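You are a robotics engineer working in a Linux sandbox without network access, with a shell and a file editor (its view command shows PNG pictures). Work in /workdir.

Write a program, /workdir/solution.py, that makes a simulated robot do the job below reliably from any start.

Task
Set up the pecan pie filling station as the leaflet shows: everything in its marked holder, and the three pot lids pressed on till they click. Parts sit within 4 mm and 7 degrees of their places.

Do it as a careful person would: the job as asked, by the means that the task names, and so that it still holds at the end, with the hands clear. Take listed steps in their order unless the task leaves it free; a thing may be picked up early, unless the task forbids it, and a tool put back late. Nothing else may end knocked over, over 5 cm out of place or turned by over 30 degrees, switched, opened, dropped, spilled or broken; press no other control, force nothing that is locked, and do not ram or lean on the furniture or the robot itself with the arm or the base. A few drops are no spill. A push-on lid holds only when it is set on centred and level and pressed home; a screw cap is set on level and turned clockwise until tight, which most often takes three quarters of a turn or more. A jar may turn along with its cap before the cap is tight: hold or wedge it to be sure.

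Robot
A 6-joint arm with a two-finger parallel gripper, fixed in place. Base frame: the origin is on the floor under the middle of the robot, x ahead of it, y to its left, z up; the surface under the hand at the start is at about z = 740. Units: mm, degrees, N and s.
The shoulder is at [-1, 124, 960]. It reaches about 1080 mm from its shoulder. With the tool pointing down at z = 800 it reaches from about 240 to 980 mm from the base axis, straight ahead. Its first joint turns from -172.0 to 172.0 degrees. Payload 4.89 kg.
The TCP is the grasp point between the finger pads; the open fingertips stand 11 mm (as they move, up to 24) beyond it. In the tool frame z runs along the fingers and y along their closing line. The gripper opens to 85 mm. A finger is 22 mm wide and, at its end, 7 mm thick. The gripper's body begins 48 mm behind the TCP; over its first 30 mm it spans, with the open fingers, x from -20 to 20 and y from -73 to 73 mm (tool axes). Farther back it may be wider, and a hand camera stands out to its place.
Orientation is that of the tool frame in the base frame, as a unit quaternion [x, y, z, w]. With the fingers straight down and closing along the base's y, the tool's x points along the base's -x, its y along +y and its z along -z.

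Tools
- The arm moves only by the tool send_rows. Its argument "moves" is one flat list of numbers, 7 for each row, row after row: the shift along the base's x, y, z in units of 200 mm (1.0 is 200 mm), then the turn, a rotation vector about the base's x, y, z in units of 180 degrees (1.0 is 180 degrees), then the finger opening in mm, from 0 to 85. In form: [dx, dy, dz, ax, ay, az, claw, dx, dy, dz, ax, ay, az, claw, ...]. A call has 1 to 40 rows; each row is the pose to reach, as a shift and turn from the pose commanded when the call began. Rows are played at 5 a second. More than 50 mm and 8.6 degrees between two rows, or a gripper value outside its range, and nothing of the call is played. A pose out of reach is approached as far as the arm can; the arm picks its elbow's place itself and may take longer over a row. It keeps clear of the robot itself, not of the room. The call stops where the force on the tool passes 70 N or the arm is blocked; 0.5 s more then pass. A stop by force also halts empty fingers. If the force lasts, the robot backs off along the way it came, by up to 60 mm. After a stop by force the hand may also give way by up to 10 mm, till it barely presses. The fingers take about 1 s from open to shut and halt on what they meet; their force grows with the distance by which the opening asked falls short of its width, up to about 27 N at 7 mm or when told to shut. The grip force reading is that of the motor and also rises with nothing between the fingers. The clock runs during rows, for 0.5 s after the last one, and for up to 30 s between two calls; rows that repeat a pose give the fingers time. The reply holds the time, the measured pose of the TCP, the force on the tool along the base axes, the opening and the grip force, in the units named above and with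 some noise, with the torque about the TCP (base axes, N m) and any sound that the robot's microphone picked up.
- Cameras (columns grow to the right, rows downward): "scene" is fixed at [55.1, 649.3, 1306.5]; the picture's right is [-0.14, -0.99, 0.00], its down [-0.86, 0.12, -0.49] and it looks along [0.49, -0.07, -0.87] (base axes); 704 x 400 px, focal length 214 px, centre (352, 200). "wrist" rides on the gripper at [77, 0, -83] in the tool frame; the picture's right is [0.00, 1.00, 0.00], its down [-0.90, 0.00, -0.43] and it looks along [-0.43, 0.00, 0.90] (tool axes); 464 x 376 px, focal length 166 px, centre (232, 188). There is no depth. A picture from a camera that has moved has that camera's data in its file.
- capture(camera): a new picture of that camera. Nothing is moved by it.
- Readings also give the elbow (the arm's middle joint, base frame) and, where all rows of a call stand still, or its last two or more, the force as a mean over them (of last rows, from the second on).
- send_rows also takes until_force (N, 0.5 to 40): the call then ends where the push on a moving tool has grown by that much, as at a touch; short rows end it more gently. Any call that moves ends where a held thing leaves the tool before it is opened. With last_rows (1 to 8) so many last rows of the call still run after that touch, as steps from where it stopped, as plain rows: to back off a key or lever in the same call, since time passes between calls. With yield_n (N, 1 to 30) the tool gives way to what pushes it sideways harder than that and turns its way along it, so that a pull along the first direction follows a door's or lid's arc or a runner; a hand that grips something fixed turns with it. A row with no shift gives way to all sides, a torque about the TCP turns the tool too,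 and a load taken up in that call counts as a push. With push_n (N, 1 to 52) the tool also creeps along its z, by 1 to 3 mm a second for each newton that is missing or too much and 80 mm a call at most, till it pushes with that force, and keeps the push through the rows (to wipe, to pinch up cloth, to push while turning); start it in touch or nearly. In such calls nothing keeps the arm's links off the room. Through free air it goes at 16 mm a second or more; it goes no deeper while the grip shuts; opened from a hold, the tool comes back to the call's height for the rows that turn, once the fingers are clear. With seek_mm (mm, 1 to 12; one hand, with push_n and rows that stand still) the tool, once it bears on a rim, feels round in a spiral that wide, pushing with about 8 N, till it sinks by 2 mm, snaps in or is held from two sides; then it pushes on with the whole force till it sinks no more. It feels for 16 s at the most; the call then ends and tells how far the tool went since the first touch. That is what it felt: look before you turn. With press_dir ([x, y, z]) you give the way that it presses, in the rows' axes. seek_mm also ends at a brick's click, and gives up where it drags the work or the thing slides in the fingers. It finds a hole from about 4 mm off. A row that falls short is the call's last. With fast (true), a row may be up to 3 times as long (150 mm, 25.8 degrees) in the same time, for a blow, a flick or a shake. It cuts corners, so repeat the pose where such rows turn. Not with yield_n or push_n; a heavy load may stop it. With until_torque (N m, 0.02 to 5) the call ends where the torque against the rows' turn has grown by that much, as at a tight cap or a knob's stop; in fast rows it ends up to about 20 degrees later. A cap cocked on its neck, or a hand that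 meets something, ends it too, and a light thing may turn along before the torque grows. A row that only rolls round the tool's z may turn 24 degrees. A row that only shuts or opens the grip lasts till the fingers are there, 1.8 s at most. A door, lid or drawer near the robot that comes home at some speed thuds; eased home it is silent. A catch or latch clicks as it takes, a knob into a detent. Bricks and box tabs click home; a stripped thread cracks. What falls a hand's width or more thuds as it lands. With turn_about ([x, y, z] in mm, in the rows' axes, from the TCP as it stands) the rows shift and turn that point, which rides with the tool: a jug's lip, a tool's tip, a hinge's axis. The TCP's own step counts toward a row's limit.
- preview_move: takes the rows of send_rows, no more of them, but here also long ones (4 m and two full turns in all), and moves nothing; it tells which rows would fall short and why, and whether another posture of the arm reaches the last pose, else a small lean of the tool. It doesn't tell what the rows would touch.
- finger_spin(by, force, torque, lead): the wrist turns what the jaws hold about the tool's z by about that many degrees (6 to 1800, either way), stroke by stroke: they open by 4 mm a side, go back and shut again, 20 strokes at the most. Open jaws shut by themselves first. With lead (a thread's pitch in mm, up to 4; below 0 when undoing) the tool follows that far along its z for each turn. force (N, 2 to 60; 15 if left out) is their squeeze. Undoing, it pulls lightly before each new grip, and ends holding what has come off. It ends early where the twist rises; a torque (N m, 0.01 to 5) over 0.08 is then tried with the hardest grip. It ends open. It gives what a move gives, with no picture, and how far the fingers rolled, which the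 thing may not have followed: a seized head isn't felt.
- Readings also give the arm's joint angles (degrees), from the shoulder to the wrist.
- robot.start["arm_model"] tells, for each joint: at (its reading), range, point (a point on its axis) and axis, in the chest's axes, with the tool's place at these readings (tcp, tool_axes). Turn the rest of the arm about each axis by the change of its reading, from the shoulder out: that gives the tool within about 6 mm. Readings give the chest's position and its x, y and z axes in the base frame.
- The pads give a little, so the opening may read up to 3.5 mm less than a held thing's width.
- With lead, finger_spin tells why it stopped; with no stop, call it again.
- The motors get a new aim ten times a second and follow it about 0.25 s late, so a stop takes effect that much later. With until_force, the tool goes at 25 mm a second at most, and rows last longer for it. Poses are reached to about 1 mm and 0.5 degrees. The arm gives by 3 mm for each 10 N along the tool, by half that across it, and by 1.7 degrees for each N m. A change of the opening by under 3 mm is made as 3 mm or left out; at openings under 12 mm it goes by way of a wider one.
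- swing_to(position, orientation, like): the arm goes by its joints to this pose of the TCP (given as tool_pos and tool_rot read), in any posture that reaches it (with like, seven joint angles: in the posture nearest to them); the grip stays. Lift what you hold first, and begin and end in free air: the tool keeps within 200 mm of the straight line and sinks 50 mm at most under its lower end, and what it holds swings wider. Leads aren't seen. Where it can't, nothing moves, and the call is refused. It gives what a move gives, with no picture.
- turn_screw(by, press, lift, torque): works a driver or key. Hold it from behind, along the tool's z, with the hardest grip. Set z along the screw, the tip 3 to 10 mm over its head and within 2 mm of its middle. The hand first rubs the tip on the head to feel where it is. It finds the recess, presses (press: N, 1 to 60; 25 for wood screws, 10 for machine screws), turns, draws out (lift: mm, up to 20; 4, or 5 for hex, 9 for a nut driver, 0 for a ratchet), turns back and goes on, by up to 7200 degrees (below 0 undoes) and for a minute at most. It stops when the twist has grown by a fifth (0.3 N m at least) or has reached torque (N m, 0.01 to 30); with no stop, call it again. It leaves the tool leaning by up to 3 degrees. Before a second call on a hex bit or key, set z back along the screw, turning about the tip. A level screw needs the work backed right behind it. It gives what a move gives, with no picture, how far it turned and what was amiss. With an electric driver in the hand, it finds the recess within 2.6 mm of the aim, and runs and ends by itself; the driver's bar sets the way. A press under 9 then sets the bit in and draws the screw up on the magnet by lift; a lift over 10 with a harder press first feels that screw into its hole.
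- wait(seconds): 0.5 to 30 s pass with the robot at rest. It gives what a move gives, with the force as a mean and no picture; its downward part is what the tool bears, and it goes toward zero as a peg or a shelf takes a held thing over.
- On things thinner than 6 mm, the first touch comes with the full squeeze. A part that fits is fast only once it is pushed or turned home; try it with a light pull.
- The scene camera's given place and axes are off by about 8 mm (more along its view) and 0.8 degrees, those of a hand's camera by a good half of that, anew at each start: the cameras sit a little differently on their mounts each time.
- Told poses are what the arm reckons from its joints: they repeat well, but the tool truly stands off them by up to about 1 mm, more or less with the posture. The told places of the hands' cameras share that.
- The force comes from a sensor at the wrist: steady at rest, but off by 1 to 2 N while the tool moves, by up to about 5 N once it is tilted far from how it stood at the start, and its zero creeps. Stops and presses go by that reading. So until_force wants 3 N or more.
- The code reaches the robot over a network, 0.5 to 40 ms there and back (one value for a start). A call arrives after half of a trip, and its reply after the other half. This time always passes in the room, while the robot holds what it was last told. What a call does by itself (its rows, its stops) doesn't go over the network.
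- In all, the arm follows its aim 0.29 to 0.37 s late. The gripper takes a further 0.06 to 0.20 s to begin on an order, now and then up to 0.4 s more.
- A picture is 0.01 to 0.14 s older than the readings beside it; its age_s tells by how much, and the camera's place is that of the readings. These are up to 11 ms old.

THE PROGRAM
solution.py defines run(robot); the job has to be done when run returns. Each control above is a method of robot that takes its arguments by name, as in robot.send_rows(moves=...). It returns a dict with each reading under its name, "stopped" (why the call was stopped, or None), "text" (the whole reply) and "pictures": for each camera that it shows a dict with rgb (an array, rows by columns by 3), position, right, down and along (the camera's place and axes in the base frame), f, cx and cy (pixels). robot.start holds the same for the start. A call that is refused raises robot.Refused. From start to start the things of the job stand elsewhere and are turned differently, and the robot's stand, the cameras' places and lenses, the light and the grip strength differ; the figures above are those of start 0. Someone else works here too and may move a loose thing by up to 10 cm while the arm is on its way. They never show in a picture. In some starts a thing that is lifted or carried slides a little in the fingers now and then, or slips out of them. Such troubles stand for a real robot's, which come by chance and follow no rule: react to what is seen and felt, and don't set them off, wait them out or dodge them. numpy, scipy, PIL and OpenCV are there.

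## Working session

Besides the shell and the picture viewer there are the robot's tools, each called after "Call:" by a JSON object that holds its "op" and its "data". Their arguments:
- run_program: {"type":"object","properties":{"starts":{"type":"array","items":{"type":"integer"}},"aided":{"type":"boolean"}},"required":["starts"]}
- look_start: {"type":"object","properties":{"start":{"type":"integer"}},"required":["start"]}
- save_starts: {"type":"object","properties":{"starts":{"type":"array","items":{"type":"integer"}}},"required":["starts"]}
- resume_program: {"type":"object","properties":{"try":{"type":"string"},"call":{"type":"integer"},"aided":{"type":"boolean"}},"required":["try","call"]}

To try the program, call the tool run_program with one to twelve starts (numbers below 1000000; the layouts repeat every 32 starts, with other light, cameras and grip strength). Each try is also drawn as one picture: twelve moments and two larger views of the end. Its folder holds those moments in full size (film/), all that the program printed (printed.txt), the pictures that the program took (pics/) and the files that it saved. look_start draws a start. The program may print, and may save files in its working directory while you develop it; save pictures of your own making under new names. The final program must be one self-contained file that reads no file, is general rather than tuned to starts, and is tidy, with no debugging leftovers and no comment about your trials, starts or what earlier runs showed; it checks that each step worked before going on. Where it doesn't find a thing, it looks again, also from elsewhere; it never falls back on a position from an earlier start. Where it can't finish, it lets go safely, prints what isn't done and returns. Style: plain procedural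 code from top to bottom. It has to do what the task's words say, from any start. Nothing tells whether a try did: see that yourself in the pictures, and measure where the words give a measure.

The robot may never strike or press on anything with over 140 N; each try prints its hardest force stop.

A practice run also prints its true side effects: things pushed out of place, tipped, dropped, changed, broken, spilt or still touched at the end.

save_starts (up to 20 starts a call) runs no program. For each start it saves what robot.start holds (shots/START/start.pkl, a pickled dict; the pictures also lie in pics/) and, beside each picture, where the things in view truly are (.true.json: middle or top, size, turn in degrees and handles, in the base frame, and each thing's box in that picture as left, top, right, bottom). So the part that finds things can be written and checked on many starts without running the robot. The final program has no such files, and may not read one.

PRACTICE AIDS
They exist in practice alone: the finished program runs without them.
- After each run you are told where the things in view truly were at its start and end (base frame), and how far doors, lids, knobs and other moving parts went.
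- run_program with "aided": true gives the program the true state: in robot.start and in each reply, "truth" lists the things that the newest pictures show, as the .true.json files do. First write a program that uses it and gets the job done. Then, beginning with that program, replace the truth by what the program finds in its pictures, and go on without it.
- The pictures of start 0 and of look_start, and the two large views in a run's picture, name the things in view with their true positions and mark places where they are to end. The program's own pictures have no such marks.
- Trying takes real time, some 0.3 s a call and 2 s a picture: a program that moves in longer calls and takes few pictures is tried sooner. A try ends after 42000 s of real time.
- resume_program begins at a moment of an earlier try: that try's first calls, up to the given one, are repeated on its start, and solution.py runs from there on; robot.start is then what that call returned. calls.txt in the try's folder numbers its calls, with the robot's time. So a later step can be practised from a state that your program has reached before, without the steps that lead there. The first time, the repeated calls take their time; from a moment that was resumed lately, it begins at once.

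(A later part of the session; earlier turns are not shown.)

```bash
cd /workdir && cat src/3_camera.py src/4_find.py
```

```text
# ---------------------------------------------------------------- the wrist camera

def take_view():
    picture = state.robot.capture(camera='wrist')['pictures']['wrist']
    return new_view(picture, state.tool, state.reply['opening'])


def new_view(picture, tool, opening):
    """A picture with its camera's data, its colours for finding edges, and its tints against the table's wood."""
    rgb = picture['rgb'].astype(np.float32)
    logs = np.log(cv2.GaussianBlur(rgb, (0, 0), 0.6) + 12)
    tints = np.dstack([logs.mean(2), logs[..., 0] - logs[..., 1], logs[..., 2] - logs[..., 1]])
    wood = (np.abs(tints - [5.1, 0.2, -0.33]) < [0.6, 0.13, 0.2]).all(2)
    if wood.mean() > 0.03:
        state.wood = np.median(tints[wood], axis=0)
    frame = np.column_stack([picture[name] for name in ('right', 'down', 'along')])
    return Record(lab=cv2.cvtColor(rgb / 255, cv2.COLOR_RGB2Lab) * np.float32([0.45, 1, 1]),
                  tints=(tints - state.wood).astype(np.float32), maps={}, tool=tool, opening=opening,
                  pos=np.array(picture['position'], float), rot=Rotation.from_matrix(frame).as_matrix(),
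                  f=picture['f'], centre=np.array([picture['cx'], picture['cy']]) - 0.5)


def camera(view):
    """Where the camera truly was: its told pose, corrected by the fitted mount."""
    return (view.pos + view.rot @ state.mount[:3],
            view.rot @ Rotation.from_rotvec(np.radians(state.mount[3:])).as_matrix())


def project(view, points):
    eye, rot = camera(view)
    seen = (points - eye) @ rot
    return seen[..., :2] / np.maximum(seen[..., 2:], 0.01) * view.f + view.centre


def pixels(image, places):
    """The image's values at these places, which may lie between pixels; nothing outside it."""
    places = np.clip(places, -9, 9999).astype(np.float32)
    return cv2.remap(image, places[..., 0], places[..., 1], cv2.INTER_LINEAR)


def behind_hand(view, points, margin):
    pos, rot = view.tool
    eye = (camera(view)[0] - pos) @ rot
    rays = (points - pos) @ rot - eye
    hidden = np.zeros(len(points), bool)
    for low, high, _ in hand_boxes(view.opening)[:-2]:
        a, b = (np.array(low) - margin - eye) / (rays + 1e-9), (np.array(high) + margin - eye) / (rays + 1e-9)
        hidden |= np.maximum(np.minimum(a, b).max(1), 0) < np.minimum(np.maximum(a, b).min(1), 1)
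    return hidden


def in_sight(view, points, thing, itself=None):
    """Which points of a thing the camera sees: in the picture, and behind neither the hand nor any thing."""
    places = project(view, points)
    seen = (places > 4).all(1) & (places < 2 * view.centre - 4).all(1) & ~behind_hand(view, points, 1.5)
    steps = np.r_[np.arange(1.5, 40, 1.5), np.arange(40, 200, 6)]
    rays = camera(view)[0] - points[seen]
    along = points[seen, None] + np.minimum(steps, np.linalg.norm(rays, axis=1)[:, None])[..., None] * unit(rays)[:, None]
    rest = [one for one in others(thing, itself) if one is not state.held or np.allclose(view.tool[0], state.tool[0])]
    seen[seen] = (distance(along, [thing], 1).min(1) > -0.7) & (distance(along[:, 3:], rest, 1).min(1) > 0)
    return seen


def viewpoints(target, reach, yaw, slope):
    """Poses that look at a point, the ones nearest to the wanted yaw and slope first."""
    options = []
    for swerve in range(-180, 180, 20):
        for steep in (25, 35, 45, 55, 65, 77, 88):
            for farther in (1.0, 1.25, 1.6):
                rot = pointing_down(yaw + swerve, 77 - steep)
                eye = target + reach * farther * (UP * np.sin(np.radians(steep))
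                                                  - heading(yaw + swerve) * np.cos(np.radians(steep)))
                cost = abs(swerve) / 30 + abs(steep - slope) / 10 + 5 * (farther - 1)
                options.append((cost, eye - rot @ CAMERA, rot))
    return [option[1:] for option in sorted(options, key=lambda option: option[0])]


def look(target, reach, yaw, slope, lowest=TABLE + 40, subject=None):
    """Takes a picture of a point from about that distance, direction and slope, with nothing before the subject."""
    poses = [pose for pose in viewpoints(target, reach, yaw, slope) if lowest < pose[0][2] < 1160]
    if subject:
        eyes = np.array([pos + rot @ CAMERA for pos, rot in poses])
        sights = np.linspace(target + 30 * unit(eyes - target), eyes, 16)
        poses = [pose for pose, gap in zip(poses, distance(sights, others(subject), 20).min(0)) if gap > 10]
    for first in range(0, len(poses), 20):
        batch = poses[first:first + 20]
        for pose, gap in zip(batch, clearance(batch, 85, others(state.held), load_points())):
            way = route(pose, 85) if gap > 16 else None
            if way:
                move(way, state.opening if state.held else 85)
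                return take_view()
    raise Trouble('there is no place to look from')


# ---------------------------------------------------------------- fitting a model to the edges in pictures

FAINT = {None: 0.0, 'wire': 0.0, 'clear': 0.3, 'sugar': 0.3, 'pecans': 0.3, 'chocolate': 0.3}


def slab_outline(part, eye, step):
    """Rows of a point, the edge's direction and its weight, along the top face's sides that turn from the eye."""
    rows = []
    for across, along in ((0, 1), (1, 0)):
        for side in (-1, 1):
            middle, way = part.at + side * part.half[across] * part.rot[:, across], part.rot[:, along]
            if part.colour and side * unit(eye - middle) @ part.rot[:, across] < 0.1:
                rows += [np.r_[middle + run * way, way, 1] for run in np.arange(5 - part.half[along],
                                                                                part.half[along] - 5, 2 * step)]
    return rows


def round_outline(part, eye, step):
    """Such rows for a round part: where its surface turns from the eye, and where it changes colour."""
    eye = eye - part.at
    away, side = np.hypot(*eye[:2]) + 1e-6, np.arctan2(eye[1], eye[0])
    r, z = part.profile.T
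    dr, dz = np.diff(r), np.diff(z)
    offset = r[:-1] * dz + dr * (eye[2] - z[:-1])
    weights = [FAINT.get(colour, 1.0) for colour in part.colours]
    rows = []
    for i, colour in enumerate(part.colours):
        if weights[i] and abs(offset[i]) < abs(dz[i]) * away:
            count = int(np.hypot(dr[i], dz[i]) / step) + 1
            angles = side + np.repeat([-1, 1], count) * np.arccos(offset[i] / dz[i] / away)
            points = on_profile(part, i + np.tile(np.arange(count) + 0.5, 2) / count, angles)
            ways = unit(np.column_stack([dr[i] * np.cos(angles), dr[i] * np.sin(angles), np.full(2 * count, dz[i])]))
            rows.append(np.column_stack([points, ways, np.full(2 * count, weights[i])]))
        if r[i] > 1 and max(weights[i - 1], weights[i]):
            angles = np.arange(0, 2 * np.pi, step / r[i])
            before, after = (dz[k] * away * np.cos(angles) > offset[k] for k in (i - 1, i))
            angles = side + angles[(before != after) | (before & (colour != part.colours[i - 1]))]
            rows.append(np.column_stack([on_profile(part, np.full(len(angles), i), angles), -np.sin(angles),
                                         np.cos(angles), 0 * angles, 0 * angles + max(weights[i - 1], weights[i])]))
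    return rows


def outline(thing, view, itself=None):
    """The points where a thing should show an edge, the edges' normals in the picture, and their weights."""
    eye = (camera(view)[0] - thing.pos) @ thing.rot
    rows = [np.zeros((0, 7))]
    for part in MODELS[thing.kind]:
        step = 2 * np.linalg.norm(eye - part.middle) / view.f
        rows += (slab_outline if part.profile is None else round_outline)(part, eye, step)
    rows = np.vstack(rows)
    sideways = np.linalg.norm(np.cross(rows[:, 3:6], unit(rows[:, :3] - eye)), axis=1)
    points = thing.pos + rows[:, :3] @ thing.rot.T
    keep = in_sight(view, points, thing, itself) & (sideways > 0.2)
    points, ways = points[keep], rows[keep, 3:6] @ thing.rot.T
    normals = unit(project(view, points + 0.1 * ways) - project(view, points)) @ [[0, 1], [-1, 0]]
    return points, normals, (rows[:, 6] * sideways)[keep]


def edge_offsets(view, places, normals, width):
    """How far along each normal the strongest edge lies, and whether there is one."""
    steps = np.arange(-width - 1, width + 1.01, 0.25)
    across = places[:, None] + steps[:, None] * normals[:, None]
    values = sum(pixels(view.lab, across + k * (normals @ [[0, 1], [-1, 0]])[:, None]) for k in (-1, 0, 1)) / 3
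    strength = 4 * np.linalg.norm(gaussian_filter1d(values, 2.2, axis=1, order=1), axis=2)
    peaks = (strength[:, 4:-4] >= strength[:, 3:-5]) & (strength[:, 4:-4] > strength[:, 5:-3])
    merit = peaks * strength[:, 4:-4] * (1 - 0.5 * (steps[4:-4] / width) ** 2)
    rows, best = np.arange(len(places)), merit.argmax(1) + 4
    a, b, c = (strength[rows, best + k] for k in (-1, 0, 1))
    return steps[best] + np.clip((a - c) / (2 * (a - 2 * b + c) - 1e-9), -1, 1) / 4, merit.max(1) > 1.3


def fit(thing, views, freedom, widths=(4, 2.5, 1.5, 1.5), frame=np.eye(3), pivot=None, mount=(0, 0), itself=None):
    """Moves a thing, and if asked the camera's mount, till its outline lies on the edges in the views.

    Freedom is how far it may be expected to shift along and turn about the frame's axes. Returns the share of the
    outline that found an edge, and the length of outline in sight."""
    spread = np.r_[freedom, np.repeat(mount, 3)].astype(float)
    gone = np.zeros(12)
    for width in widths:
        centre = middle_of(thing) if pivot is None else pivot
        slopes, offsets, weights, total = [np.zeros((0, 12))], [[]], [[]], 1e-6
        for view in views:
            points, normals, weight = outline(thing, view, itself)
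            if len(points) < 6:
                continue
            places = project(view, points)
            offset, found = edge_offsets(view, places, normals, width)
            eye, rot = camera(view)
            pull = np.column_stack([normals * view.f, -(normals * (places - view.centre)).sum(1)]) @ rot.T
            pull /= ((points - eye) @ rot)[:, 2:]
            slopes.append(np.hstack([pull @ frame, np.radians(np.cross(points - centre, pull)) @ frame,
                                     -pull @ view.rot, -np.radians(np.cross(points - eye, pull)) @ rot]))
            offsets.append(offset)
            weights.append(weight * found)
            total += weight.sum()
        slopes, offsets, weights = np.vstack(slopes) * spread, np.concatenate(offsets), np.concatenate(weights)
        change = np.zeros(12)
        for scale in (width, width / 2, width / 3, width / 4, width / 4):
            trust = weights / (1 + ((offsets - slopes @ change) / scale) ** 2)
            change = np.linalg.solve(slopes.T @ (slopes * trust[:, None]) + np.eye(12), slopes.T @ (trust * offsets) - gone)
        gone += change
        left = np.abs(offsets - slopes @ change)
        share, error = weights[left < 0.7].sum() / total, weights @ np.minimum(left, 0.7) / (weights.sum() + 1e-6)
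        change *= spread
        spin = Rotation.from_rotvec(frame @ np.radians(change[3:6])).as_matrix()
        thing.pos, thing.rot = centre + spin @ (thing.pos - centre) + frame @ change[:3], spin @ thing.rot
        state.mount = state.mount + change[6:]
    return share, total, error


# ---------------------------------------------------------------- finding a model by its colours

# Log brightness, red against green and blue against green, each relative to the wood; then how far they may stray.
COLOURS = {'wood': (0.0, 0.0, 0.0, 0.55, 0.07, 0.12), 'plain': (0.05, -0.01, 0.0, 0.5, 0.08, 0.1),
           'white': (0.3, -0.16, 0.22, 0.35, 0.08, 0.11),
           'paper': (0.1, -0.13, 0.19, 0.35, 0.07, 0.09), 'pulp': (-0.08, -0.125, 0.19, 0.35, 0.06, 0.08),
           'steel': (-0.1, -0.17, 0.28, 0.6, 0.07, 0.09), 'wire': (-0.15, -0.09, 0.14, 0.45, 0.07, 0.11),
           'grey': (-0.45, -0.15, 0.25, 0.4, 0.07, 0.1), 'black': (-1.05, -0.11, 0.22, 0.65, 0.11, 0.14),
           'red': (-0.3, 0.62, 0.17, 0.5, 0.28, 0.18), 'orange': (-0.65, 0.34, -0.15, 0.45, 0.16, 0.22),
           'yellow': (-0.5, 0.07, -0.7, 0.5, 0.15, 0.4), 'green': (-0.7, -0.42, -0.07, 0.5, 0.22, 0.22),
           'blue': (-0.7, -0.33, 0.58, 0.5, 0.19, 0.22), 'brown': (-1.0, 0.0, 0.15, 0.5, 0.1, 0.12),
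           'shell': (-0.15, 0.16, -0.12, 0.45, 0.09, 0.14), 'amber': (-0.55, 0.33, -0.33, 0.5, 0.16, 0.22),
           'syrup': (-1.0, 0.07, 0.04, 0.5, 0.13, 0.2), 'cream': (0.0, -0.02, 0.04, 0.35, 0.11, 0.17),
           'cap': (0.3, -0.16, 0.22, 0.35, 0.09, 0.12), 'sugar': (0.0, 0.05, -0.12, 0.25, 0.07, 0.1),
           'pecans': (-0.7, 0.3, 0.0, 0.45, 0.17, 0.18), 'chocolate': (-0.95, 0.07, 0.18, 0.5, 0.13, 0.15)}
SUNLIT = {'wood': [(0.27, -0.1, 0.05, 0.2, 0.1, 0.12), (0.45, -0.19, 0.22, 0.12, 0.08, 0.15)],
          'shell': [(0.12, 0.09, -0.1, 0.15, 0.07, 0.12)], 'red': [(0.0, 0.36, 0.22, 0.3, 0.17, 0.13)]}

# For each kind: its telling colour, the step of the search, and the tilts at which it can rest.
SEARCH = {'tray': ('white', 14, (0,)), 'leaflet': ('paper', 20, (0,)), 'flat': ('pulp', 10, (0,)),
          'bowl': ('steel', 12, (0,)), 'egg': ('shell', 8, (98, 0)), 'whisk': ('black', 7, (86,)),
          'syrup': ('cap', 7, (0, 90)), 'bourbon': ('black', 7, (0, 90)), 'lid': ('red', 8, (0,)),
          'sugar': ('yellow', 8, (0, 90)), 'pecans': ('green', 8, (0, 90)), 'chocolate': ('blue', 8, (0, 90))}


def colour_map(view, colour):
    """How much each pixel looks like a colour, and beside that whether the hand leaves it free."""
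    if not view.maps:
        eye, rot = camera(view)
        height, width = view.tints.shape[:2]
        grid = np.stack(np.meshgrid(np.arange(1.5, width, 4), np.arange(1.5, height, 4)), -1)
        rays = np.dstack([(grid - view.centre) / view.f, np.ones(grid.shape[:2])]).reshape(-1, 3) @ rot.T
        free = ~behind_hand(view, eye + 400 * rays, 3).reshape(grid.shape[:2])
        view.maps['free'] = cv2.resize(np.float32(free), (width, height))
    if colour not in view.maps:
        shades = np.float32([COLOURS[colour]] + SUNLIT.get(colour, []))
        stray = np.min([(((view.tints - shade[:3]) / shade[3:]) ** 2).sum(2) for shade in shades], axis=0)
        view.maps[colour] = np.dstack([view.maps['free'] / (1 + stray ** 2), view.maps['free']])
    return view.maps[colour]


def patches(thing):
    """For each colour, points of a thing that have it, with their normals; 'wood' is the table round it."""
    found = {}
    for part in MODELS[thing.kind]:
        if part.profile is None:
            if not part.colour:
                continue
            grid = np.array([(x, y, 0) for x in (-0.94, -0.5, 0, 0.5, 0.94) for y in (-0.9, -0.3, 0.3, 0.9)])
            points = part.at + grid * part.half @ part.rot.T
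            found.setdefault(part.colour, []).append(np.hstack([points, np.tile(part.rot[:, 2], (len(grid), 1))]))
            continue
        for i, (colour, (dr, dz)) in enumerate(zip(part.colours, np.diff(part.profile, axis=0))):
            if colour in COLOURS and np.hypot(dr, dz) > (2 if thing.kind == 'egg' else 3.5):
                count = 4 if thing.kind == 'egg' else 6 if thing.kind in FIXTURES else 24 if thing.kind == 'bowl' else 12
                angles = 2 * np.pi * (np.arange(count) + i / 2) / count
                normals = unit(np.column_stack([dz * np.cos(angles), dz * np.sin(angles), np.full(count, -dr)]))
                inset = min(0.3, 4 / np.hypot(dr, dz))
                points = on_profile(part, i + np.resize([inset, 1 - inset, inset, 0.5], count), angles)
                found.setdefault(colour, []).append(np.hstack([points, normals]))
    found = {colour: np.vstack(rows) for colour, rows in found.items()}
    found = {colour: (thing.pos + rows[:, :3] @ thing.rot.T, rows[:, 3:] @ thing.rot.T) for colour, rows in found.items()}
    fixture = thing.kind in FIXTURES
    body = np.vstack([points for points, _ in found.values()]) if fixture else skin(thing)
    low, high = body.min(0) - (26 if fixture else 14), body.max(0) + (26 if fixture else 14)
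    ways = np.array([heading(angle) for angle in range(0, 360, 15 if fixture else 30)])
    edge = np.clip(1.6 * ways, -1, 1) if fixture or tilt_of(thing) > 1 else ways
    found['wood'] = (low + high + edge * (high - low)) / 2 * [1, 1, 0] + TABLE * UP, unit(UP + ways * min(1, (body[:, 2].max() - TABLE) / 80) ** 2)
    return {colour: (points[normals[:, 2] > -0.4], normals[normals[:, 2] > -0.4])
            for colour, (points, normals) in found.items()}


def colour_share(colour, points, normals, views):
    """For each row of points, how much of what the views see of them has the colour."""
    sums = np.tile([0.002, 0.03], (len(points), 1)) * points.shape[1]
    for first in range(0, len(points), 4000):
        rows = slice(first, first + 4000)
        for view in views:
            facing = np.einsum('ijk,ijk->ij', normals[rows], unit(camera(view)[0] - points[rows]))
            values = pixels(colour_map(view, colour), project(view, points[rows]))
            sums[rows] += np.einsum('ij,ijk->ik', np.maximum(facing - 0.1, 0), values)
    return sums[:, 0] / sums[:, 1]


def colour_scores(groups, spots, views):
    """How well the views bear out the patches when they are put at each spot (x, y, yaw)."""
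    cos, sin = np.cos(np.radians(spots[:, 2:])), np.sin(np.radians(spots[:, 2:]))
    shares = {}
    for colour, pair in groups.items():
        points, normals = (np.dstack([cos * v[:, 0] - sin * v[:, 1], sin * v[:, 0] + cos * v[:, 1], 0 * cos + v[:, 2]])
                           for v in pair)
        points[..., :2] += spots[:, None, :2]
        shares[colour] = colour_share(colour, points, normals, views)
    wood = 0.25 + 0.75 * shares.pop('wood', 1.0)
    return wood * np.exp(np.log(0.03 + np.array(list(shares.values()))).mean(0))


def find_table(views):
    """The outline of the table top, from where the views show wood at its height."""
    lines = np.arange(-1300.0, 1300, 10)
    grid = np.stack(np.meshgrid(lines, lines, [TABLE]), -1).reshape(-1, 1, 3)
    wood = colour_share('plain', grid, 0 * grid + UP, views).reshape(len(lines), -1) > 0.4
    wood = cv2.morphologyEx(np.uint8(wood), cv2.MORPH_OPEN, np.ones((3, 3)))
    _, labels, sizes, _ = cv2.connectedComponentsWithStats(cv2.dilate(wood, np.ones((7, 7))))
    if len(sizes) < 2:
        return None
    top = (labels == 1 + sizes[1:, 4].argmax()) & (wood > 0)
    corners = cv2.boxPoints(cv2.minAreaRect(np.float32(grid.reshape(len(lines), -1, 3)[top][:, :2])))
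    return cv2.convexHull(corners)[:, 0].astype(float)


def inside_table(points):
    """How far points lie within the table's outline."""
    sides = unit(np.roll(state.table, -1, axis=0) - state.table)
    offsets = points[..., None, :2] - state.table
    return (sides[:, 0] * offsets[..., 1] - sides[:, 1] * offsets[..., 0]).min(-1)


def guesses(kind, tilt, floor, views, around, radius):
    """Yields poses of a kind that rests at this tilt and height, the likeliest by colour first, with their scores."""
    key, step, _ = SEARCH[kind]
    model = new_thing(kind, UP * floor, turn([0, 1, 0], tilt))
    if kind not in FIXTURES:
        model.pos[2] += floor - skin(model)[:, 2].min()
    symmetric = tilt == 0 and kind not in FIXTURES
    model.pos[:2] -= patches(model)[key][0].mean(0)[:2] * (not symmetric)
    groups = patches(model)
    rough = {colour: groups[colour] for colour in (key, 'wood')} if kind in FIXTURES else groups

    lines = np.arange(-radius, radius + 1, step)
    spots = np.stack(np.meshgrid(around[0] + lines, around[1] + lines, [0]), -1).reshape(-1, 3)
    spots = spots[(np.hypot(*(spots[:, :2] - around[:2]).T) <= radius) & (inside_table(spots) > -25)]
    spots = spots[distance(spots + (floor + 6) * UP, [one for one in state.things if one.kind != 'flat'], 1) > 0]
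    core = np.array([heading(angle) for angle in range(0, 360, 90)]) * (30 if kind in FIXTURES else step)
    core = {key: groups[key] if symmetric else (core + groups[key][0][:, 2].mean() * UP, 0 * core + UP)}
    spots = spots[colour_scores(core, spots, views) > 0.13]
    spots = np.vstack([spots + [0, 0, yaw] for yaw in range(0, 360, 360 if symmetric else 45 if kind == 'egg' else 15)])
    scores = colour_scores(rough, spots, views)

    fine = np.stack(np.meshgrid(range(-2, 3), range(-2, 3), [0] if symmetric else range(-2, 3)), -1).reshape(-1, 3)
    rounds = [(rough, 0.4, 4), (groups, 0.35, 1.5), (groups, 0.12, 0.6)]
    while scores.max(initial=0) > 0.1:
        spot, score = spots[scores.argmax()], scores.max()
        alike = (np.abs(wrap(spots[:, 2] - spot[2])) < 100) | (kind in ('egg', 'flat'))
        scores[(np.hypot(*(spots - spot)[:, :2].T) < 4 * step) & alike] = 0
        for used, along, round_ in rounds:
            near = spot + fine * [along * step, along * step, round_]
            spot = near[colour_scores(used, near, views).argmax()]
        spin = turn(UP, spot[2])
        yield score, new_thing(kind, spin @ model.pos + [spot[0], spot[1], 0], spin @ model.rot)


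def settle(thing, views, widths=(4, 3, 2, 1.5, 1.5)):
    """Fits a thing that rests on the table; a lying egg may point any way, its blunt end included."""
    if thing.kind != 'egg':
        upright = tilt_of(thing) < 1 and thing.kind not in FIXTURES
        return fit(thing, views, [5, 5, 0, 0, 0, 0 if upright else 5], widths)
    tries = []
    for angle in (0, 60, 120, 180, 240, 300) if tilt_of(thing) > 45 else (0,):
        trial = new_thing('egg', thing.pos, turn(UP, angle) @ thing.rot)
        trial.pos += middle_of(thing) - middle_of(trial)
        tries.append((fit(trial, views, [4, 4, 1.5, 12, 12, 20], widths, itself=thing), trial))
    result, best = max(tries, key=lambda one: one[0][0] - one[0][2])
    thing.pos, thing.rot = best.pos, best.rot
    return result


def search(kind, views, around, radius, count=1, fallen=False):
    """Up to so many things of a kind that the views show and that are not known yet, the surest first."""
    tilts = SEARCH[kind][2] if fallen or kind == 'egg' else SEARCH[kind][2][:1]
    floors = (TRAY_TOP,) if kind == 'tray' else (TABLE, TRAY_TOP + 6) if fallen else (TABLE,)
    found, rated = [], []
    for tilt, floor in product(tilts, floors):
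        for score, thing in islice(guesses(kind, tilt, floor, views, around, radius), 30):
            if len(found) == count and found[-1].merit > 1.1 * score:
                break
            if overlaps(thing, state.things):
                continue
            share, length, error = settle(thing, views)
            if floor > TRAY_TOP:
                share, length, error = fit(thing, views, [5, 5, 5, 8, 8, 8])
            colour = colour_scores(patches(thing), np.zeros((1, 3)), views)[0]
            thing.merit = colour ** 0.5 * share * (1.2 - error) * min(1, length / 30)
            rated.append(thing)
            found = []
            for one in sorted(rated, key=lambda one: -one.merit):
                if one.merit > 0.15 and len(found) < count and not overlaps(one, state.things + found):
                    found.append(one)
    state.rated = sorted([(one.merit, one) for one in rated], key=lambda one: -one[0])
    return found


def overlaps(thing, things):
    """Whether a thing would lie deep inside any of these."""
    if thing.kind in FIXTURES:
        points = patches(thing)[SEARCH[thing.kind][0]][0]
        return distance(points, [one for one in things if one.kind in FIXTURES], 20).min() < 8
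    return distance(skin(thing), things, 1).min() < -7
```

```bash
cd /workdir && cat src/5_handle.py src/6_run.py
```

```text
# ---------------------------------------------------------------- keeping track of the things

COUNTS = {'leaflet': 1, 'bowl': 1, 'lid': 3, 'chocolate': 1, 'pecans': 1, 'sugar': 1, 'syrup': 1, 'bourbon': 1,
          'whisk': 1, 'flat': 1, 'egg': 3}


def outward(point):
    return bearing(point - AXIS)


def copy_of(thing):
    return new_thing(thing.kind, thing.pos, thing.rot)


def lacking(kind):
    return COUNTS[kind] - sum(thing.kind == kind for thing in state.things)


def find_tray():
    """Looks over the table from high up, in one direction after another, till the tray is seen."""
    for direction, away in ((25, 600), (60, 600), (-15, 600), (40, 750), (0, 750), (100, 600), (-55, 600)):
        middle = np.r_[AXIS[:2], TABLE] + away * heading(direction)
        view = look(middle, 500, direction, 77, TABLE + 340)
        state.table = find_table([view])
        found = search('tray', [view], middle, 650) if state.table is not None else []
        if found:
            state.tray = found[0]
            state.things.append(state.tray)
            return view
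    raise Trouble('the tray was not found')


def round_tray(x, y):
    """A point of the table, x to the right of the tray's middle and y behind it, and the bearing of y."""
    back = state.tray.rot[:, 1] * np.sign(state.tray.rot[:, 1] @ (state.tray.pos - AXIS))
    return np.r_[state.tray.pos[:2], TABLE] + x * np.cross(back, UP) + y * back, bearing(back)


def look_round_tray(stations, reach, lowest):
    views = []
    for x, y, swerve, slope in stations:
        target, yaw = round_tray(x, y)
        views.append(look(target, reach, yaw + swerve, slope, lowest))
    return views


def calibrate(views):
    """Fits the tray and the camera's mount together."""
    share = fit(state.tray, views, [5, 5, 0.2, 0, 0, 2], (6, 4, 3, 2, 1.5, 1.5), mount=(6, 1))[0]
    if share < 0.5:
        raise Trouble('the pictures of the tray do not agree')


def take_stock():
    """Finds the tray, calibrates the camera on it and finds everything else."""
    views = [find_tray()]
    views += look_round_tray([(450, 100, 0, 65), (400, -120, -60, 77), (170, -100, 50, 77), (-170, -100, -50, 77),
                              (-420, -150, 60, 77), (-400, 50, 0, 65)], 430, TABLE + 310)
    calibrate(views)
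    state.table = find_table(views)
    for kind, count in COUNTS.items():
        state.things += search(kind, views, state.tray.pos, 800, count)
    lowest = TABLE + (310 if lacking('leaflet') else 190)
    views += look_round_tray([(-40, -20, 80, 65), (0, -20, 0, 45), (40, -20, -80, 65), (0, -40, 0, 88)], 300, lowest)
    calibrate(views)
    for thing in others(state.tray):
        settle(thing, views, (2, 1.5))
    if any(lacking(kind) for kind in COUNTS):
        search_table()


def search_table():
    """Looks over the whole table again, from closer by, for whatever is not known."""
    for swerve in (-40, 40):
        views = look_round_tray([(x, y, swerve * np.sign(y), 70) for x, y in
                                 ((-500, -180), (-450, 120), (-200, -180), (0, 40), (250, -180), (300, 150),
                                  (550, 100), (520, -180))], 330, TABLE + (310 if lacking('leaflet') else 210))
        for kind in COUNTS:
            if lacking(kind):
                state.things += search(kind, views, state.tray.pos, 850, lacking(kind), kind not in FIXTURES)
        if not any(lacking(kind) for kind in COUNTS if kind != 'flat'):
            return


def find_again(thing):
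    """Forgets where a thing was and looks for it round there, then on the whole table."""
    state.things = others(thing)
    around = np.r_[middle_of(thing)[:2], TABLE]
    shift(UP * np.clip(TABLE + 210 - state.aim[0][2], 0, 80))
    views = [look(around, 310, outward(around) + swerve, slope, TABLE + 200)
             for swerve, slope in ((0, 55), (60, 70), (-60, 70))]
    for one in others(state.tray):
        if not one.place and not in_place(one, views):
            state.things = others(one)
            state.things += search(one.kind, views, one.pos, 200, 1, one.kind not in FIXTURES)
    state.things += search(thing.kind, views, around, 260, 1, True)
    if any(lacking(kind) for kind in COUNTS if kind not in FIXTURES):
        search_table()


def in_place(thing, views):
    """False if the views have a thing's place well in sight and do not show it there."""
    trial = copy_of(thing)
    share, length, _ = fit(trial, views, [1.5, 1.5, 0.5, 0, 0, 0], (2, 1.5), itself=thing)
    return length < 40 or share > 0.3


def look_closely(thing):
    """Fits a thing in full from low views on two sides. Returns the share of its outline that was found."""
    middle, reach = middle_of(thing), 115 + 1.3 * MODELS[thing.kind][0].span
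    yaws = outward(middle) + np.array([-45, 45])
    if tilt_of(thing) > 45:
        across = outward(middle) + (bearing(thing.rot[:, 2]) - outward(middle) + 180) % 180 - 90
        yaws = [across + 50 * np.sign(wrap(outward(middle) - across)), across]
    views = [look(middle, reach, yaw, slope, subject=thing) for yaw, slope in zip(yaws, (45, 35))]
    if thing.kind == 'egg' and not thing.place:
        settle(thing, views, (6, 4, 2.5, 1.5))
    return fit(thing, views, [4, 4, 3, 8, 8, 8], (5, 3, 2, 1.5, 1.5))[0]


# ---------------------------------------------------------------- choosing how to grip

def grip(height, width, depth, pitch=0, side=0.0, spin=0, cost=0.0):
    """A pose of the tool in a thing's axes, with the point at this height so deep between the fingertips."""
    rot = pointing_down(0, pitch) @ turn(UP, spin)
    return Record(pos=UP * height - rot @ [side, 0, fingertip(width) - depth], rot=rot, width=width, cost=cost)


def leaning(height, width, depth, pitches):
    return [grip(height, width, depth, pitch, cost=abs(pitch) / 3) for pitch in pitches]


GRIPS = {
    'bowl': [Record(pos=np.array([0, 81.5, 76]), rot=turn([1, 0, 0], -13) @ pointing_down(yaw), width=4.3, cost=0)
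             for yaw in (0, 180)],
    'egg': [grip(25, 42.5, 8.5)] + [grip(25, 42.5, 7, pitch, 4.5 * np.sign(pitch), cost=2 + abs(pitch - 42) / 30)
                                    for pitch in (20, 35, 43, 50, 58, -35, -45, -55, -63)],
    'syrup': leaning(126, 23.6, 17, (0, 15, -15, 30)) + leaning(68, 48, 13, (45, -45, 55, -55)),
    'bourbon': leaning(103, 23, 17, (0, 15, -15, 30)) + leaning(52, 33.5, 9, (45, -45, 55, -55)),
    'lid': [grip(8, 58.3, 6)] + [grip(9.5, 58.3, 4.5, pitch, cost=8) for pitch in (14, -14)],
    'whisk': [grip(height, 21, 9, pitch, cost=abs(pitch - 58) / 5 + abs(height - 75) / 10)
              for height in (62, 75) for pitch in (56, 62, 68)]}
GRIPS.update({kind: leaning(58, 53.6, 12, (0, 15, -15, 30, 45, -45, 55, -55)) for kind in ('sugar', 'pecans', 'chocolate')})

# Grips across or along a lying egg, good only for taking it out of a tight spot.
FREEING = [grip(25 + 3 * abs(np.sin(np.radians(spin))), np.hypot(42.5 * np.cos(np.radians(spin)), 57 * np.sin(np.radians(spin))),
                7, pitch, spin=spin, cost=4 * abs(np.sin(np.radians(spin))))
           for pitch in (60, 80, 100, 120) for spin in range(-180, 180, 30)]


def tool_poses(pos, rot, held):
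    """The tool's poses for one grip, all round a thing's axis."""
    base = axes(rot[:, 2], -UP if between(rot[:, 2], UP) > 20 else heading(0))
    poses = [(pos + r @ held.pos, r @ held.rot) for r in (base @ turn(UP, roll) for roll in range(0, 360, 15))]
    return [pose for pose in poses if between(pose[1][:, 2], -UP) < 70]


def roominess(poses, opening, things):
    """A score for each pose by the room at it and on the ways in and out; very low where there is none."""
    loose = [thing for thing in things if thing is not state.tray]
    gaps = np.full((2, len(poses)), 12.0)
    for back, up in ((0, 0), (20, 0), (45, 0), (75, 0), (0, 25), (0, 60)):
        able = np.flatnonzero(gaps.min(0) > -1)
        moved = [(poses[i][0] - back * poses[i][1][:, 2] + up * UP, poses[i][1]) for i in able]
        for row, group in zip(gaps, (loose, [state.tray])):
            row[able] = np.minimum(row[able], clearance(moved, opening, group, limit=12))
    scores = 6 * np.sqrt(np.maximum(gaps[0], 0)) + 2 * np.clip(gaps[1], -1, 4)
    rolls = np.array([abs(posture(*pose)[0]) if gap > -1 else 0 for pose, gap in zip(poses, gaps.min(0))])
    return np.where(gaps.min(0) > -1, scores - np.maximum(rolls - 120, 0) / 6, -999)


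def best_setting(thing, seat, held, coming):
    """The score and the pose of the best way to set a thing on a seat, turning little from the pose it comes from."""
    poses = tool_poses(seat.pos, seat.rot, held)
    scores = roominess(poses, release_opening(held), others(thing, seat.on))
    scores -= [between(rot[:, 0], coming[:, 0]) / 60 + between(rot[:, 2], -UP) / 30 for _, rot in poses]
    return (scores.max(), poses[scores.argmax()]) if poses else (-999, None)


def release_opening(held):
    return held.width + (9 if held.width > 10 else 24)


def plan(thing, seat, grips):
    """The best grip that can both take a thing and set it on the seat, with the pose and opening to take it."""
    best = None
    for held in grips:
        poses = tool_poses(thing.pos, thing.rot, held)
        options = []
        for gap, cost in ((15, 0), (8, 5)) if held.width > 10 else ((32, 0),):
            scores = roominess(poses, held.width + gap, others(thing)) - cost
            options += [(score - between(pose[1][:, 0], state.aim[1][:, 0]) / 60 - abs(pose[1][2, 1]) * 12, pose, gap)
                        for score, pose in zip(scores, poses) if score > -99]
        if options:
            score, pose, gap = max(options, key=lambda option: option[0])
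            if best is None or score - held.cost + 29 > best.score:
                score += best_setting(thing, seat, held, pose[1])[0] - held.cost
                if score > -99 and (best is None or score > best.score):
                    best = Record(score=score, grip=held, pose=pose, opening=held.width + gap)
    return best


def spare_seats(thing, around):
    """Yields free places on the table near a point, where a thing can rest for a while."""
    lines = np.arange(-450.0, 451, 30)
    spots = np.stack(np.meshgrid(around[0] + lines, around[1] + lines, [TABLE]), -1).reshape(-1, 3)
    span = MODELS[thing.kind][0].span
    room = np.minimum(distance(spots + 10 * UP, others(thing), 150), inside_table(spots)) - span
    away = np.hypot(*(spots - AXIS)[:, :2].T)
    scores = np.minimum(room, 70) - np.hypot(*(spots - around)[:, :2].T) / 10
    scores[(room < 25) | (away < 380) | (away > 880)] = -999
    tilt = SEARCH[thing.kind][2][0 if tilt_of(thing) < 45 and thing.kind != 'egg' or thing.kind == 'egg' else -1]
    while scores.max() > -999:
        spot = spots[scores.argmax()]
        scores[np.hypot(*(spots - spot)[:, :2].T) < 70] = -999
        for swerve in (180, 120, 240) if tilt else (0,):
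            trial = new_thing(thing.kind, spot, turn(UP, outward(spot) + swerve) @ turn([0, 1, 0], tilt))
            trial.pos += np.r_[(spot - middle_of(trial))[:2], TABLE - skin(trial)[:, 2].min()]
            yield Record(pos=trial.pos, rot=trial.rot, rim=0.0, on=None, place=None)


def seat_of(place):
    """Where a thing belongs: in a holder of the tray or, for a lid, on the pot in it."""
    if place in HOLDERS:
        holder = HOLDERS[place]
        return Record(pos=state.tray.pos + state.tray.rot @ holder.at, rot=np.eye(3), rim=holder.profile[:, 1].max(),
                      on=None, place=place)
    below = placed(place.split()[0])
    if below is None:
        raise Trouble('its pot is not in place')
    return Record(pos=below.pos + 76 * below.rot[:, 2], rot=np.eye(3), rim=8.0, on=below, place=place)


def placed(place):
    return next((thing for thing in state.things if thing.place == place), None)


# ---------------------------------------------------------------- taking a thing and setting it down

def creep(by, force):
    """Moves slowly till the tool is pushed back. Returns whether it was."""
    stopped = play(line(state.aim, (state.aim[0] + by, state.aim[1]), step=3), until_force=force)
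    if stopped and 'as was asked' not in stopped:
        raise Trouble('the arm was stopped: ' + stopped)
    return bool(stopped)


def go_exactly(pos, rot):
    """A short move, followed by a correction of what the arm fell short."""
    move(line(state.aim, (pos, rot), step=15, angle=5))
    if np.linalg.norm(pos - state.tool[0]) > 0.3:
        shift(pos - state.tool[0])


def still_there(thing, view):
    """Whether a view from just above shows a thing where it is thought to be; takes over a small shift."""
    trial = copy_of(thing)
    share, length, _ = fit(trial, [view], [2, 2, 0, 0, 0, 0], (6, 4, 2.5, 1.5), itself=thing)
    if share < 0.33 or np.linalg.norm(trial.pos - thing.pos) > 5:
        return False
    thing.pos = trial.pos
    return True


def pick_up(thing, way):
    """Grips a thing as planned. Returns False if it was not there."""
    pos, rot = way.pose
    tips = pos + (fingertip(way.opening) * rot[:, 2] + 11 * np.outer([-1, 1], rot[:, 0]))
    top = skin(thing)[:, 2].max() if thing.kind != 'whisk' else pos[2]
    back = np.clip((top + 12 - tips[:, 2].min()) / -rot[2, 2], 30, 75)
    travel((pos - back * rot[:, 2], rot), way.opening)
    before = thing.pos
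    if not still_there(thing, take_view()):
        return False
    pos = pos + thing.pos - before
    go_exactly(pos - back * rot[:, 2], rot)
    if creep(back * rot[:, 2], 6):
        shift(-np.linalg.norm(state.aim[0] - pos + back * rot[:, 2]) * rot[:, 2])
        return False
    set_fingers(way.grip.width - 5 if thing.kind == 'egg' else 0)
    if abs(state.reply['opening'] - way.grip.width) > (2.2 if thing.kind == 'bowl' else 3.3):
        set_fingers(way.opening)
        shift(-back * rot[:, 2])
        return False
    pos, rot = state.tool
    between_fingers = (thing.pos - pos) @ rot
    if thing.kind != 'bowl':
        between_fingers[1] = -(way.grip.pos @ way.grip.rot)[1]
    state.held, state.in_hand, state.width = thing, (between_fingers, rot.T @ thing.rot), state.reply['opening']
    state.taken_from, thing.place = Record(pos=thing.pos, rot=thing.rot, rim=0.0, on=None, place=None), None
    shift(UP * 25, 9)
    return True


def held_grip():
    """The grip as it truly is."""
    pos, rot = state.in_hand
    return Record(pos=-pos @ rot, rot=rot.T, width=state.width)


def look_in_hand(view):
    """Fits the held thing, which may have slid or turned between the pads."""
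    thing, (pos, rot) = state.held, state.tool
    freedom = {'bowl': [2, 1, 2, 5, 3, 1], 'egg': [2, 0, 2, 0.5, 0.5, 0.5]}.get(thing.kind, [2, 0, 2, 0.3, 2, 0.3])
    pivot = pos + 12 * rot[:, 2]
    tries = []
    for slide, spin in ((0, 0), (6, 0), (12, 0), (0, 10), (0, -10), (6, 20), (6, -20), (20, 0)):
        sag = turn(rot[:, 1], spin)
        trial = new_thing(thing.kind, pivot + sag @ (thing.pos - pivot) - slide * UP, sag @ thing.rot)
        share = fit(trial, [view], freedom, (8, 5, 3, 2, 1.5), rot, pivot, itself=thing)[0]
        tries.append((share - 0.05 * bool(tries), trial))
        if tries[0][0] > 0.6:
            break
    share, trial = max(tries, key=lambda one: one[0])
    if share > 0.3:
        thing.pos, thing.rot = trial.pos, trial.rot
        state.in_hand = (thing.pos - pos) @ rot, rot.T @ thing.rot
    return share


def seen_seat(seat, view):
    """The seat's middle as this view has it, which takes out the arm's own error in this posture."""
    if not seat.place:
        return seat.pos
    tray = copy_of(state.tray)
    share, length, _ = fit(tray, [view], [0.15, 0.15, 0.08, 0, 0, 0], (4, 2.5, 1.5), itself=state.tray)
    if length > 200 and share < 0.3:
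        raise Trouble('the tray is not where it was')
    return seat.pos + tray.pos - state.tray.pos


def set_down(seat):
    """Carries the held thing over its seat, lines it up by a picture and lowers it till it stands."""
    thing = state.held
    for attempt in range(4):
        if attempt == 0 or between(thing.rot[:, 2], seat.rot[:, 2]) > 8:
            score, pose = best_setting(thing, seat, held_grip(), state.aim[1])
            if score < -99:
                raise Trouble('there is no room for the hand at its place')
            travel((pose[0] + UP * (seat.rim + 14), pose[1]))
        view = take_view()
        look_in_hand(view)
        if between(thing.rot[:, 2], seat.rot[:, 2]) > 8:
            continue
        foot = seen_seat(seat, view)
        righting = swing(thing.rot[:, 2], seat.rot[:, 2])
        pos, rot = foot + righting @ (state.tool[0] - thing.pos), righting @ state.tool[1]
        go_exactly(pos + UP * (seat.rim + 5), rot)
        touched = creep(-UP * (seat.rim + 11), 3.5 if thing.kind == 'egg' else 5)
        above = state.tool[0][2] - pos[2]
        if touched and above < max(3.0, min(seat.rim - 3, 6)):
            return
        shift(UP * (seat.rim + 14 - above), 9)
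    raise Trouble('it does not go into its place')


def let_go():
    """Opens the fingers and draws them back off the thing."""
    thing, held = state.held, held_grip()
    state.held = None
    set_fingers(release_opening(held))
    ways = [-60 * state.aim[1][:, 2], 60 * UP]
    gaps = [clearance(line(state.aim, (state.aim[0] + way, state.aim[1]), step=10), state.opening, others(thing)).min()
            for way in ways]
    shift(ways[int(gaps[0] < min(0, gaps[1]))], 12)


def press_lid(lid):
    """Presses on a lid with the fingertips, harder and harder, till it snaps on."""
    poses = [(lid.pos + UP * (17 + fingertip(24)), pointing_down(yaw)) for yaw in range(0, 360, 15)]
    scores = roominess(poses, 24, others(lid)) - [between(rot[:, 0], state.aim[1][:, 0]) / 20 for _, rot in poses]
    pos, rot = poses[scores.argmax()]
    travel((pos + 20 * UP, rot), 24)
    go_exactly(pos, rot)
    unloaded, start, snapped = state.reply['wrist_force'][2], state.aim[0], False
    while not snapped and state.reply['wrist_force'][2] - unloaded < 52 and start[2] - state.aim[0][2] < 36:
        shift(-3 * UP, 0.8)
        snapped = heard_snap()
    shift(start + 15 * UP - state.aim[0], 6)
    return snapped


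def heard_snap():
    return any(row.startswith('heard') and ('snap' in row or 'click' in row) for row in state.reply['text'].split('\n'))


# ---------------------------------------------------------------- the job

STEPS = [('bowl', 'bowl'), ('egg', 'egg 3'), ('egg', 'egg 2'), ('egg', 'egg 1'), ('syrup', 'syrup'),
         ('bourbon', 'bourbon'), ('sugar', 'sugar'), ('pecans', 'pecans'), ('chocolate', 'chocolate'),
         ('lid', 'sugar lid'), ('lid', 'pecans lid'), ('lid', 'chocolate lid'), ('whisk', 'whisk')]


def sits_well(thing):
    """Measures a thing in its place from two sides."""
    seat = seat_of(thing.place)
    share = look_closely(thing)
    if share < 0.3:
        find_again(thing)
        return False
    off = middle_of(thing) - seat.pos - UP * MODELS[thing.kind][0].middle[2]
    print(f'{thing.place}: {np.hypot(*off[:2]):.1f} mm aside, {off[2]:.1f} mm high, {tilt_of(thing):.1f} degrees')
    return np.linalg.norm(off) < 3.5 and tilt_of(thing) < 5.5


def choose(kind, place):
    """The thing to go in a place next, and how to take it there or else to a free spot."""
    seat = seat_of(place)
    things = [thing for thing in state.things if thing.kind == kind and thing.place == place]
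    things = things or [thing for thing in state.things if thing.kind == kind and not thing.place]
    if not things:
        search_table()
        raise Trouble('it was not found')
    things.sort(key=lambda thing: -distance(skin(thing), others(thing), 40).min())
    return things[0], seat


def try_step(kind, place):
    thing, seat = choose(kind, place)
    if not thing.place and (kind in ('egg', 'whisk') or tilt_of(thing) > 3) and look_closely(thing) < 0.4:
        find_again(thing)
        return False
    way = plan(thing, seat, GRIPS[kind])
    if way is None:
        for seat in islice(spare_seats(thing, thing.pos), 12):
            state.things = others(thing)
            onward = plan(new_thing(kind, seat.pos, seat.rot), seat_of(place), GRIPS[kind])
            state.things.append(thing)
            way = onward and plan(thing, seat, FREEING if kind == 'egg' else GRIPS[kind])
            if way:
                break
        else:
            raise Trouble('there is no way to grip it')
    if not pick_up(thing, way):
        find_again(thing)
        return False
    set_down(seat)
    let_go()
    thing.place = seat.place
    if not thing.place:
        return False
    if kind == 'lid' and not press_lid(thing):
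        return False
    return sits_well(thing)


def recover():
    """After a mishap: sets down what is still held, or looks for what was lost."""
    thing = state.held
    if thing is None:
        return
    if state.reply['opening'] < state.width - 2.5:
        state.held = None
        find_again(thing)
        return
    for seat in islice(spare_seats(thing, thing.pos), 6):
        if best_setting(thing, seat, held_grip(), state.aim[1])[0] > -99:
            set_down(seat)
            let_go()
            return


def run(robot):
    state.robot, state.hands, state.things, state.held = robot, {}, [], None
    state.mount, state.wood, state.opening = np.zeros(6), np.array([5.1, 0.2, -0.33]), 85
    note(robot.start)
    state.aim = state.tool
    shift(UP * max(0.0, TABLE + 360 - state.aim[0][2]), 45)
    take_stock()
    undone = []
    for kind, place in STEPS:
        for attempt in range(5):
            try:
                if try_step(kind, place):
                    break
            except Trouble as trouble:
                print(f'{place}: {trouble}')
                recover()
        else:
            undone.append(place)
    shift(UP * 60)
    print('not done: ' + ', '.join(undone) if undone else 'done')
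```

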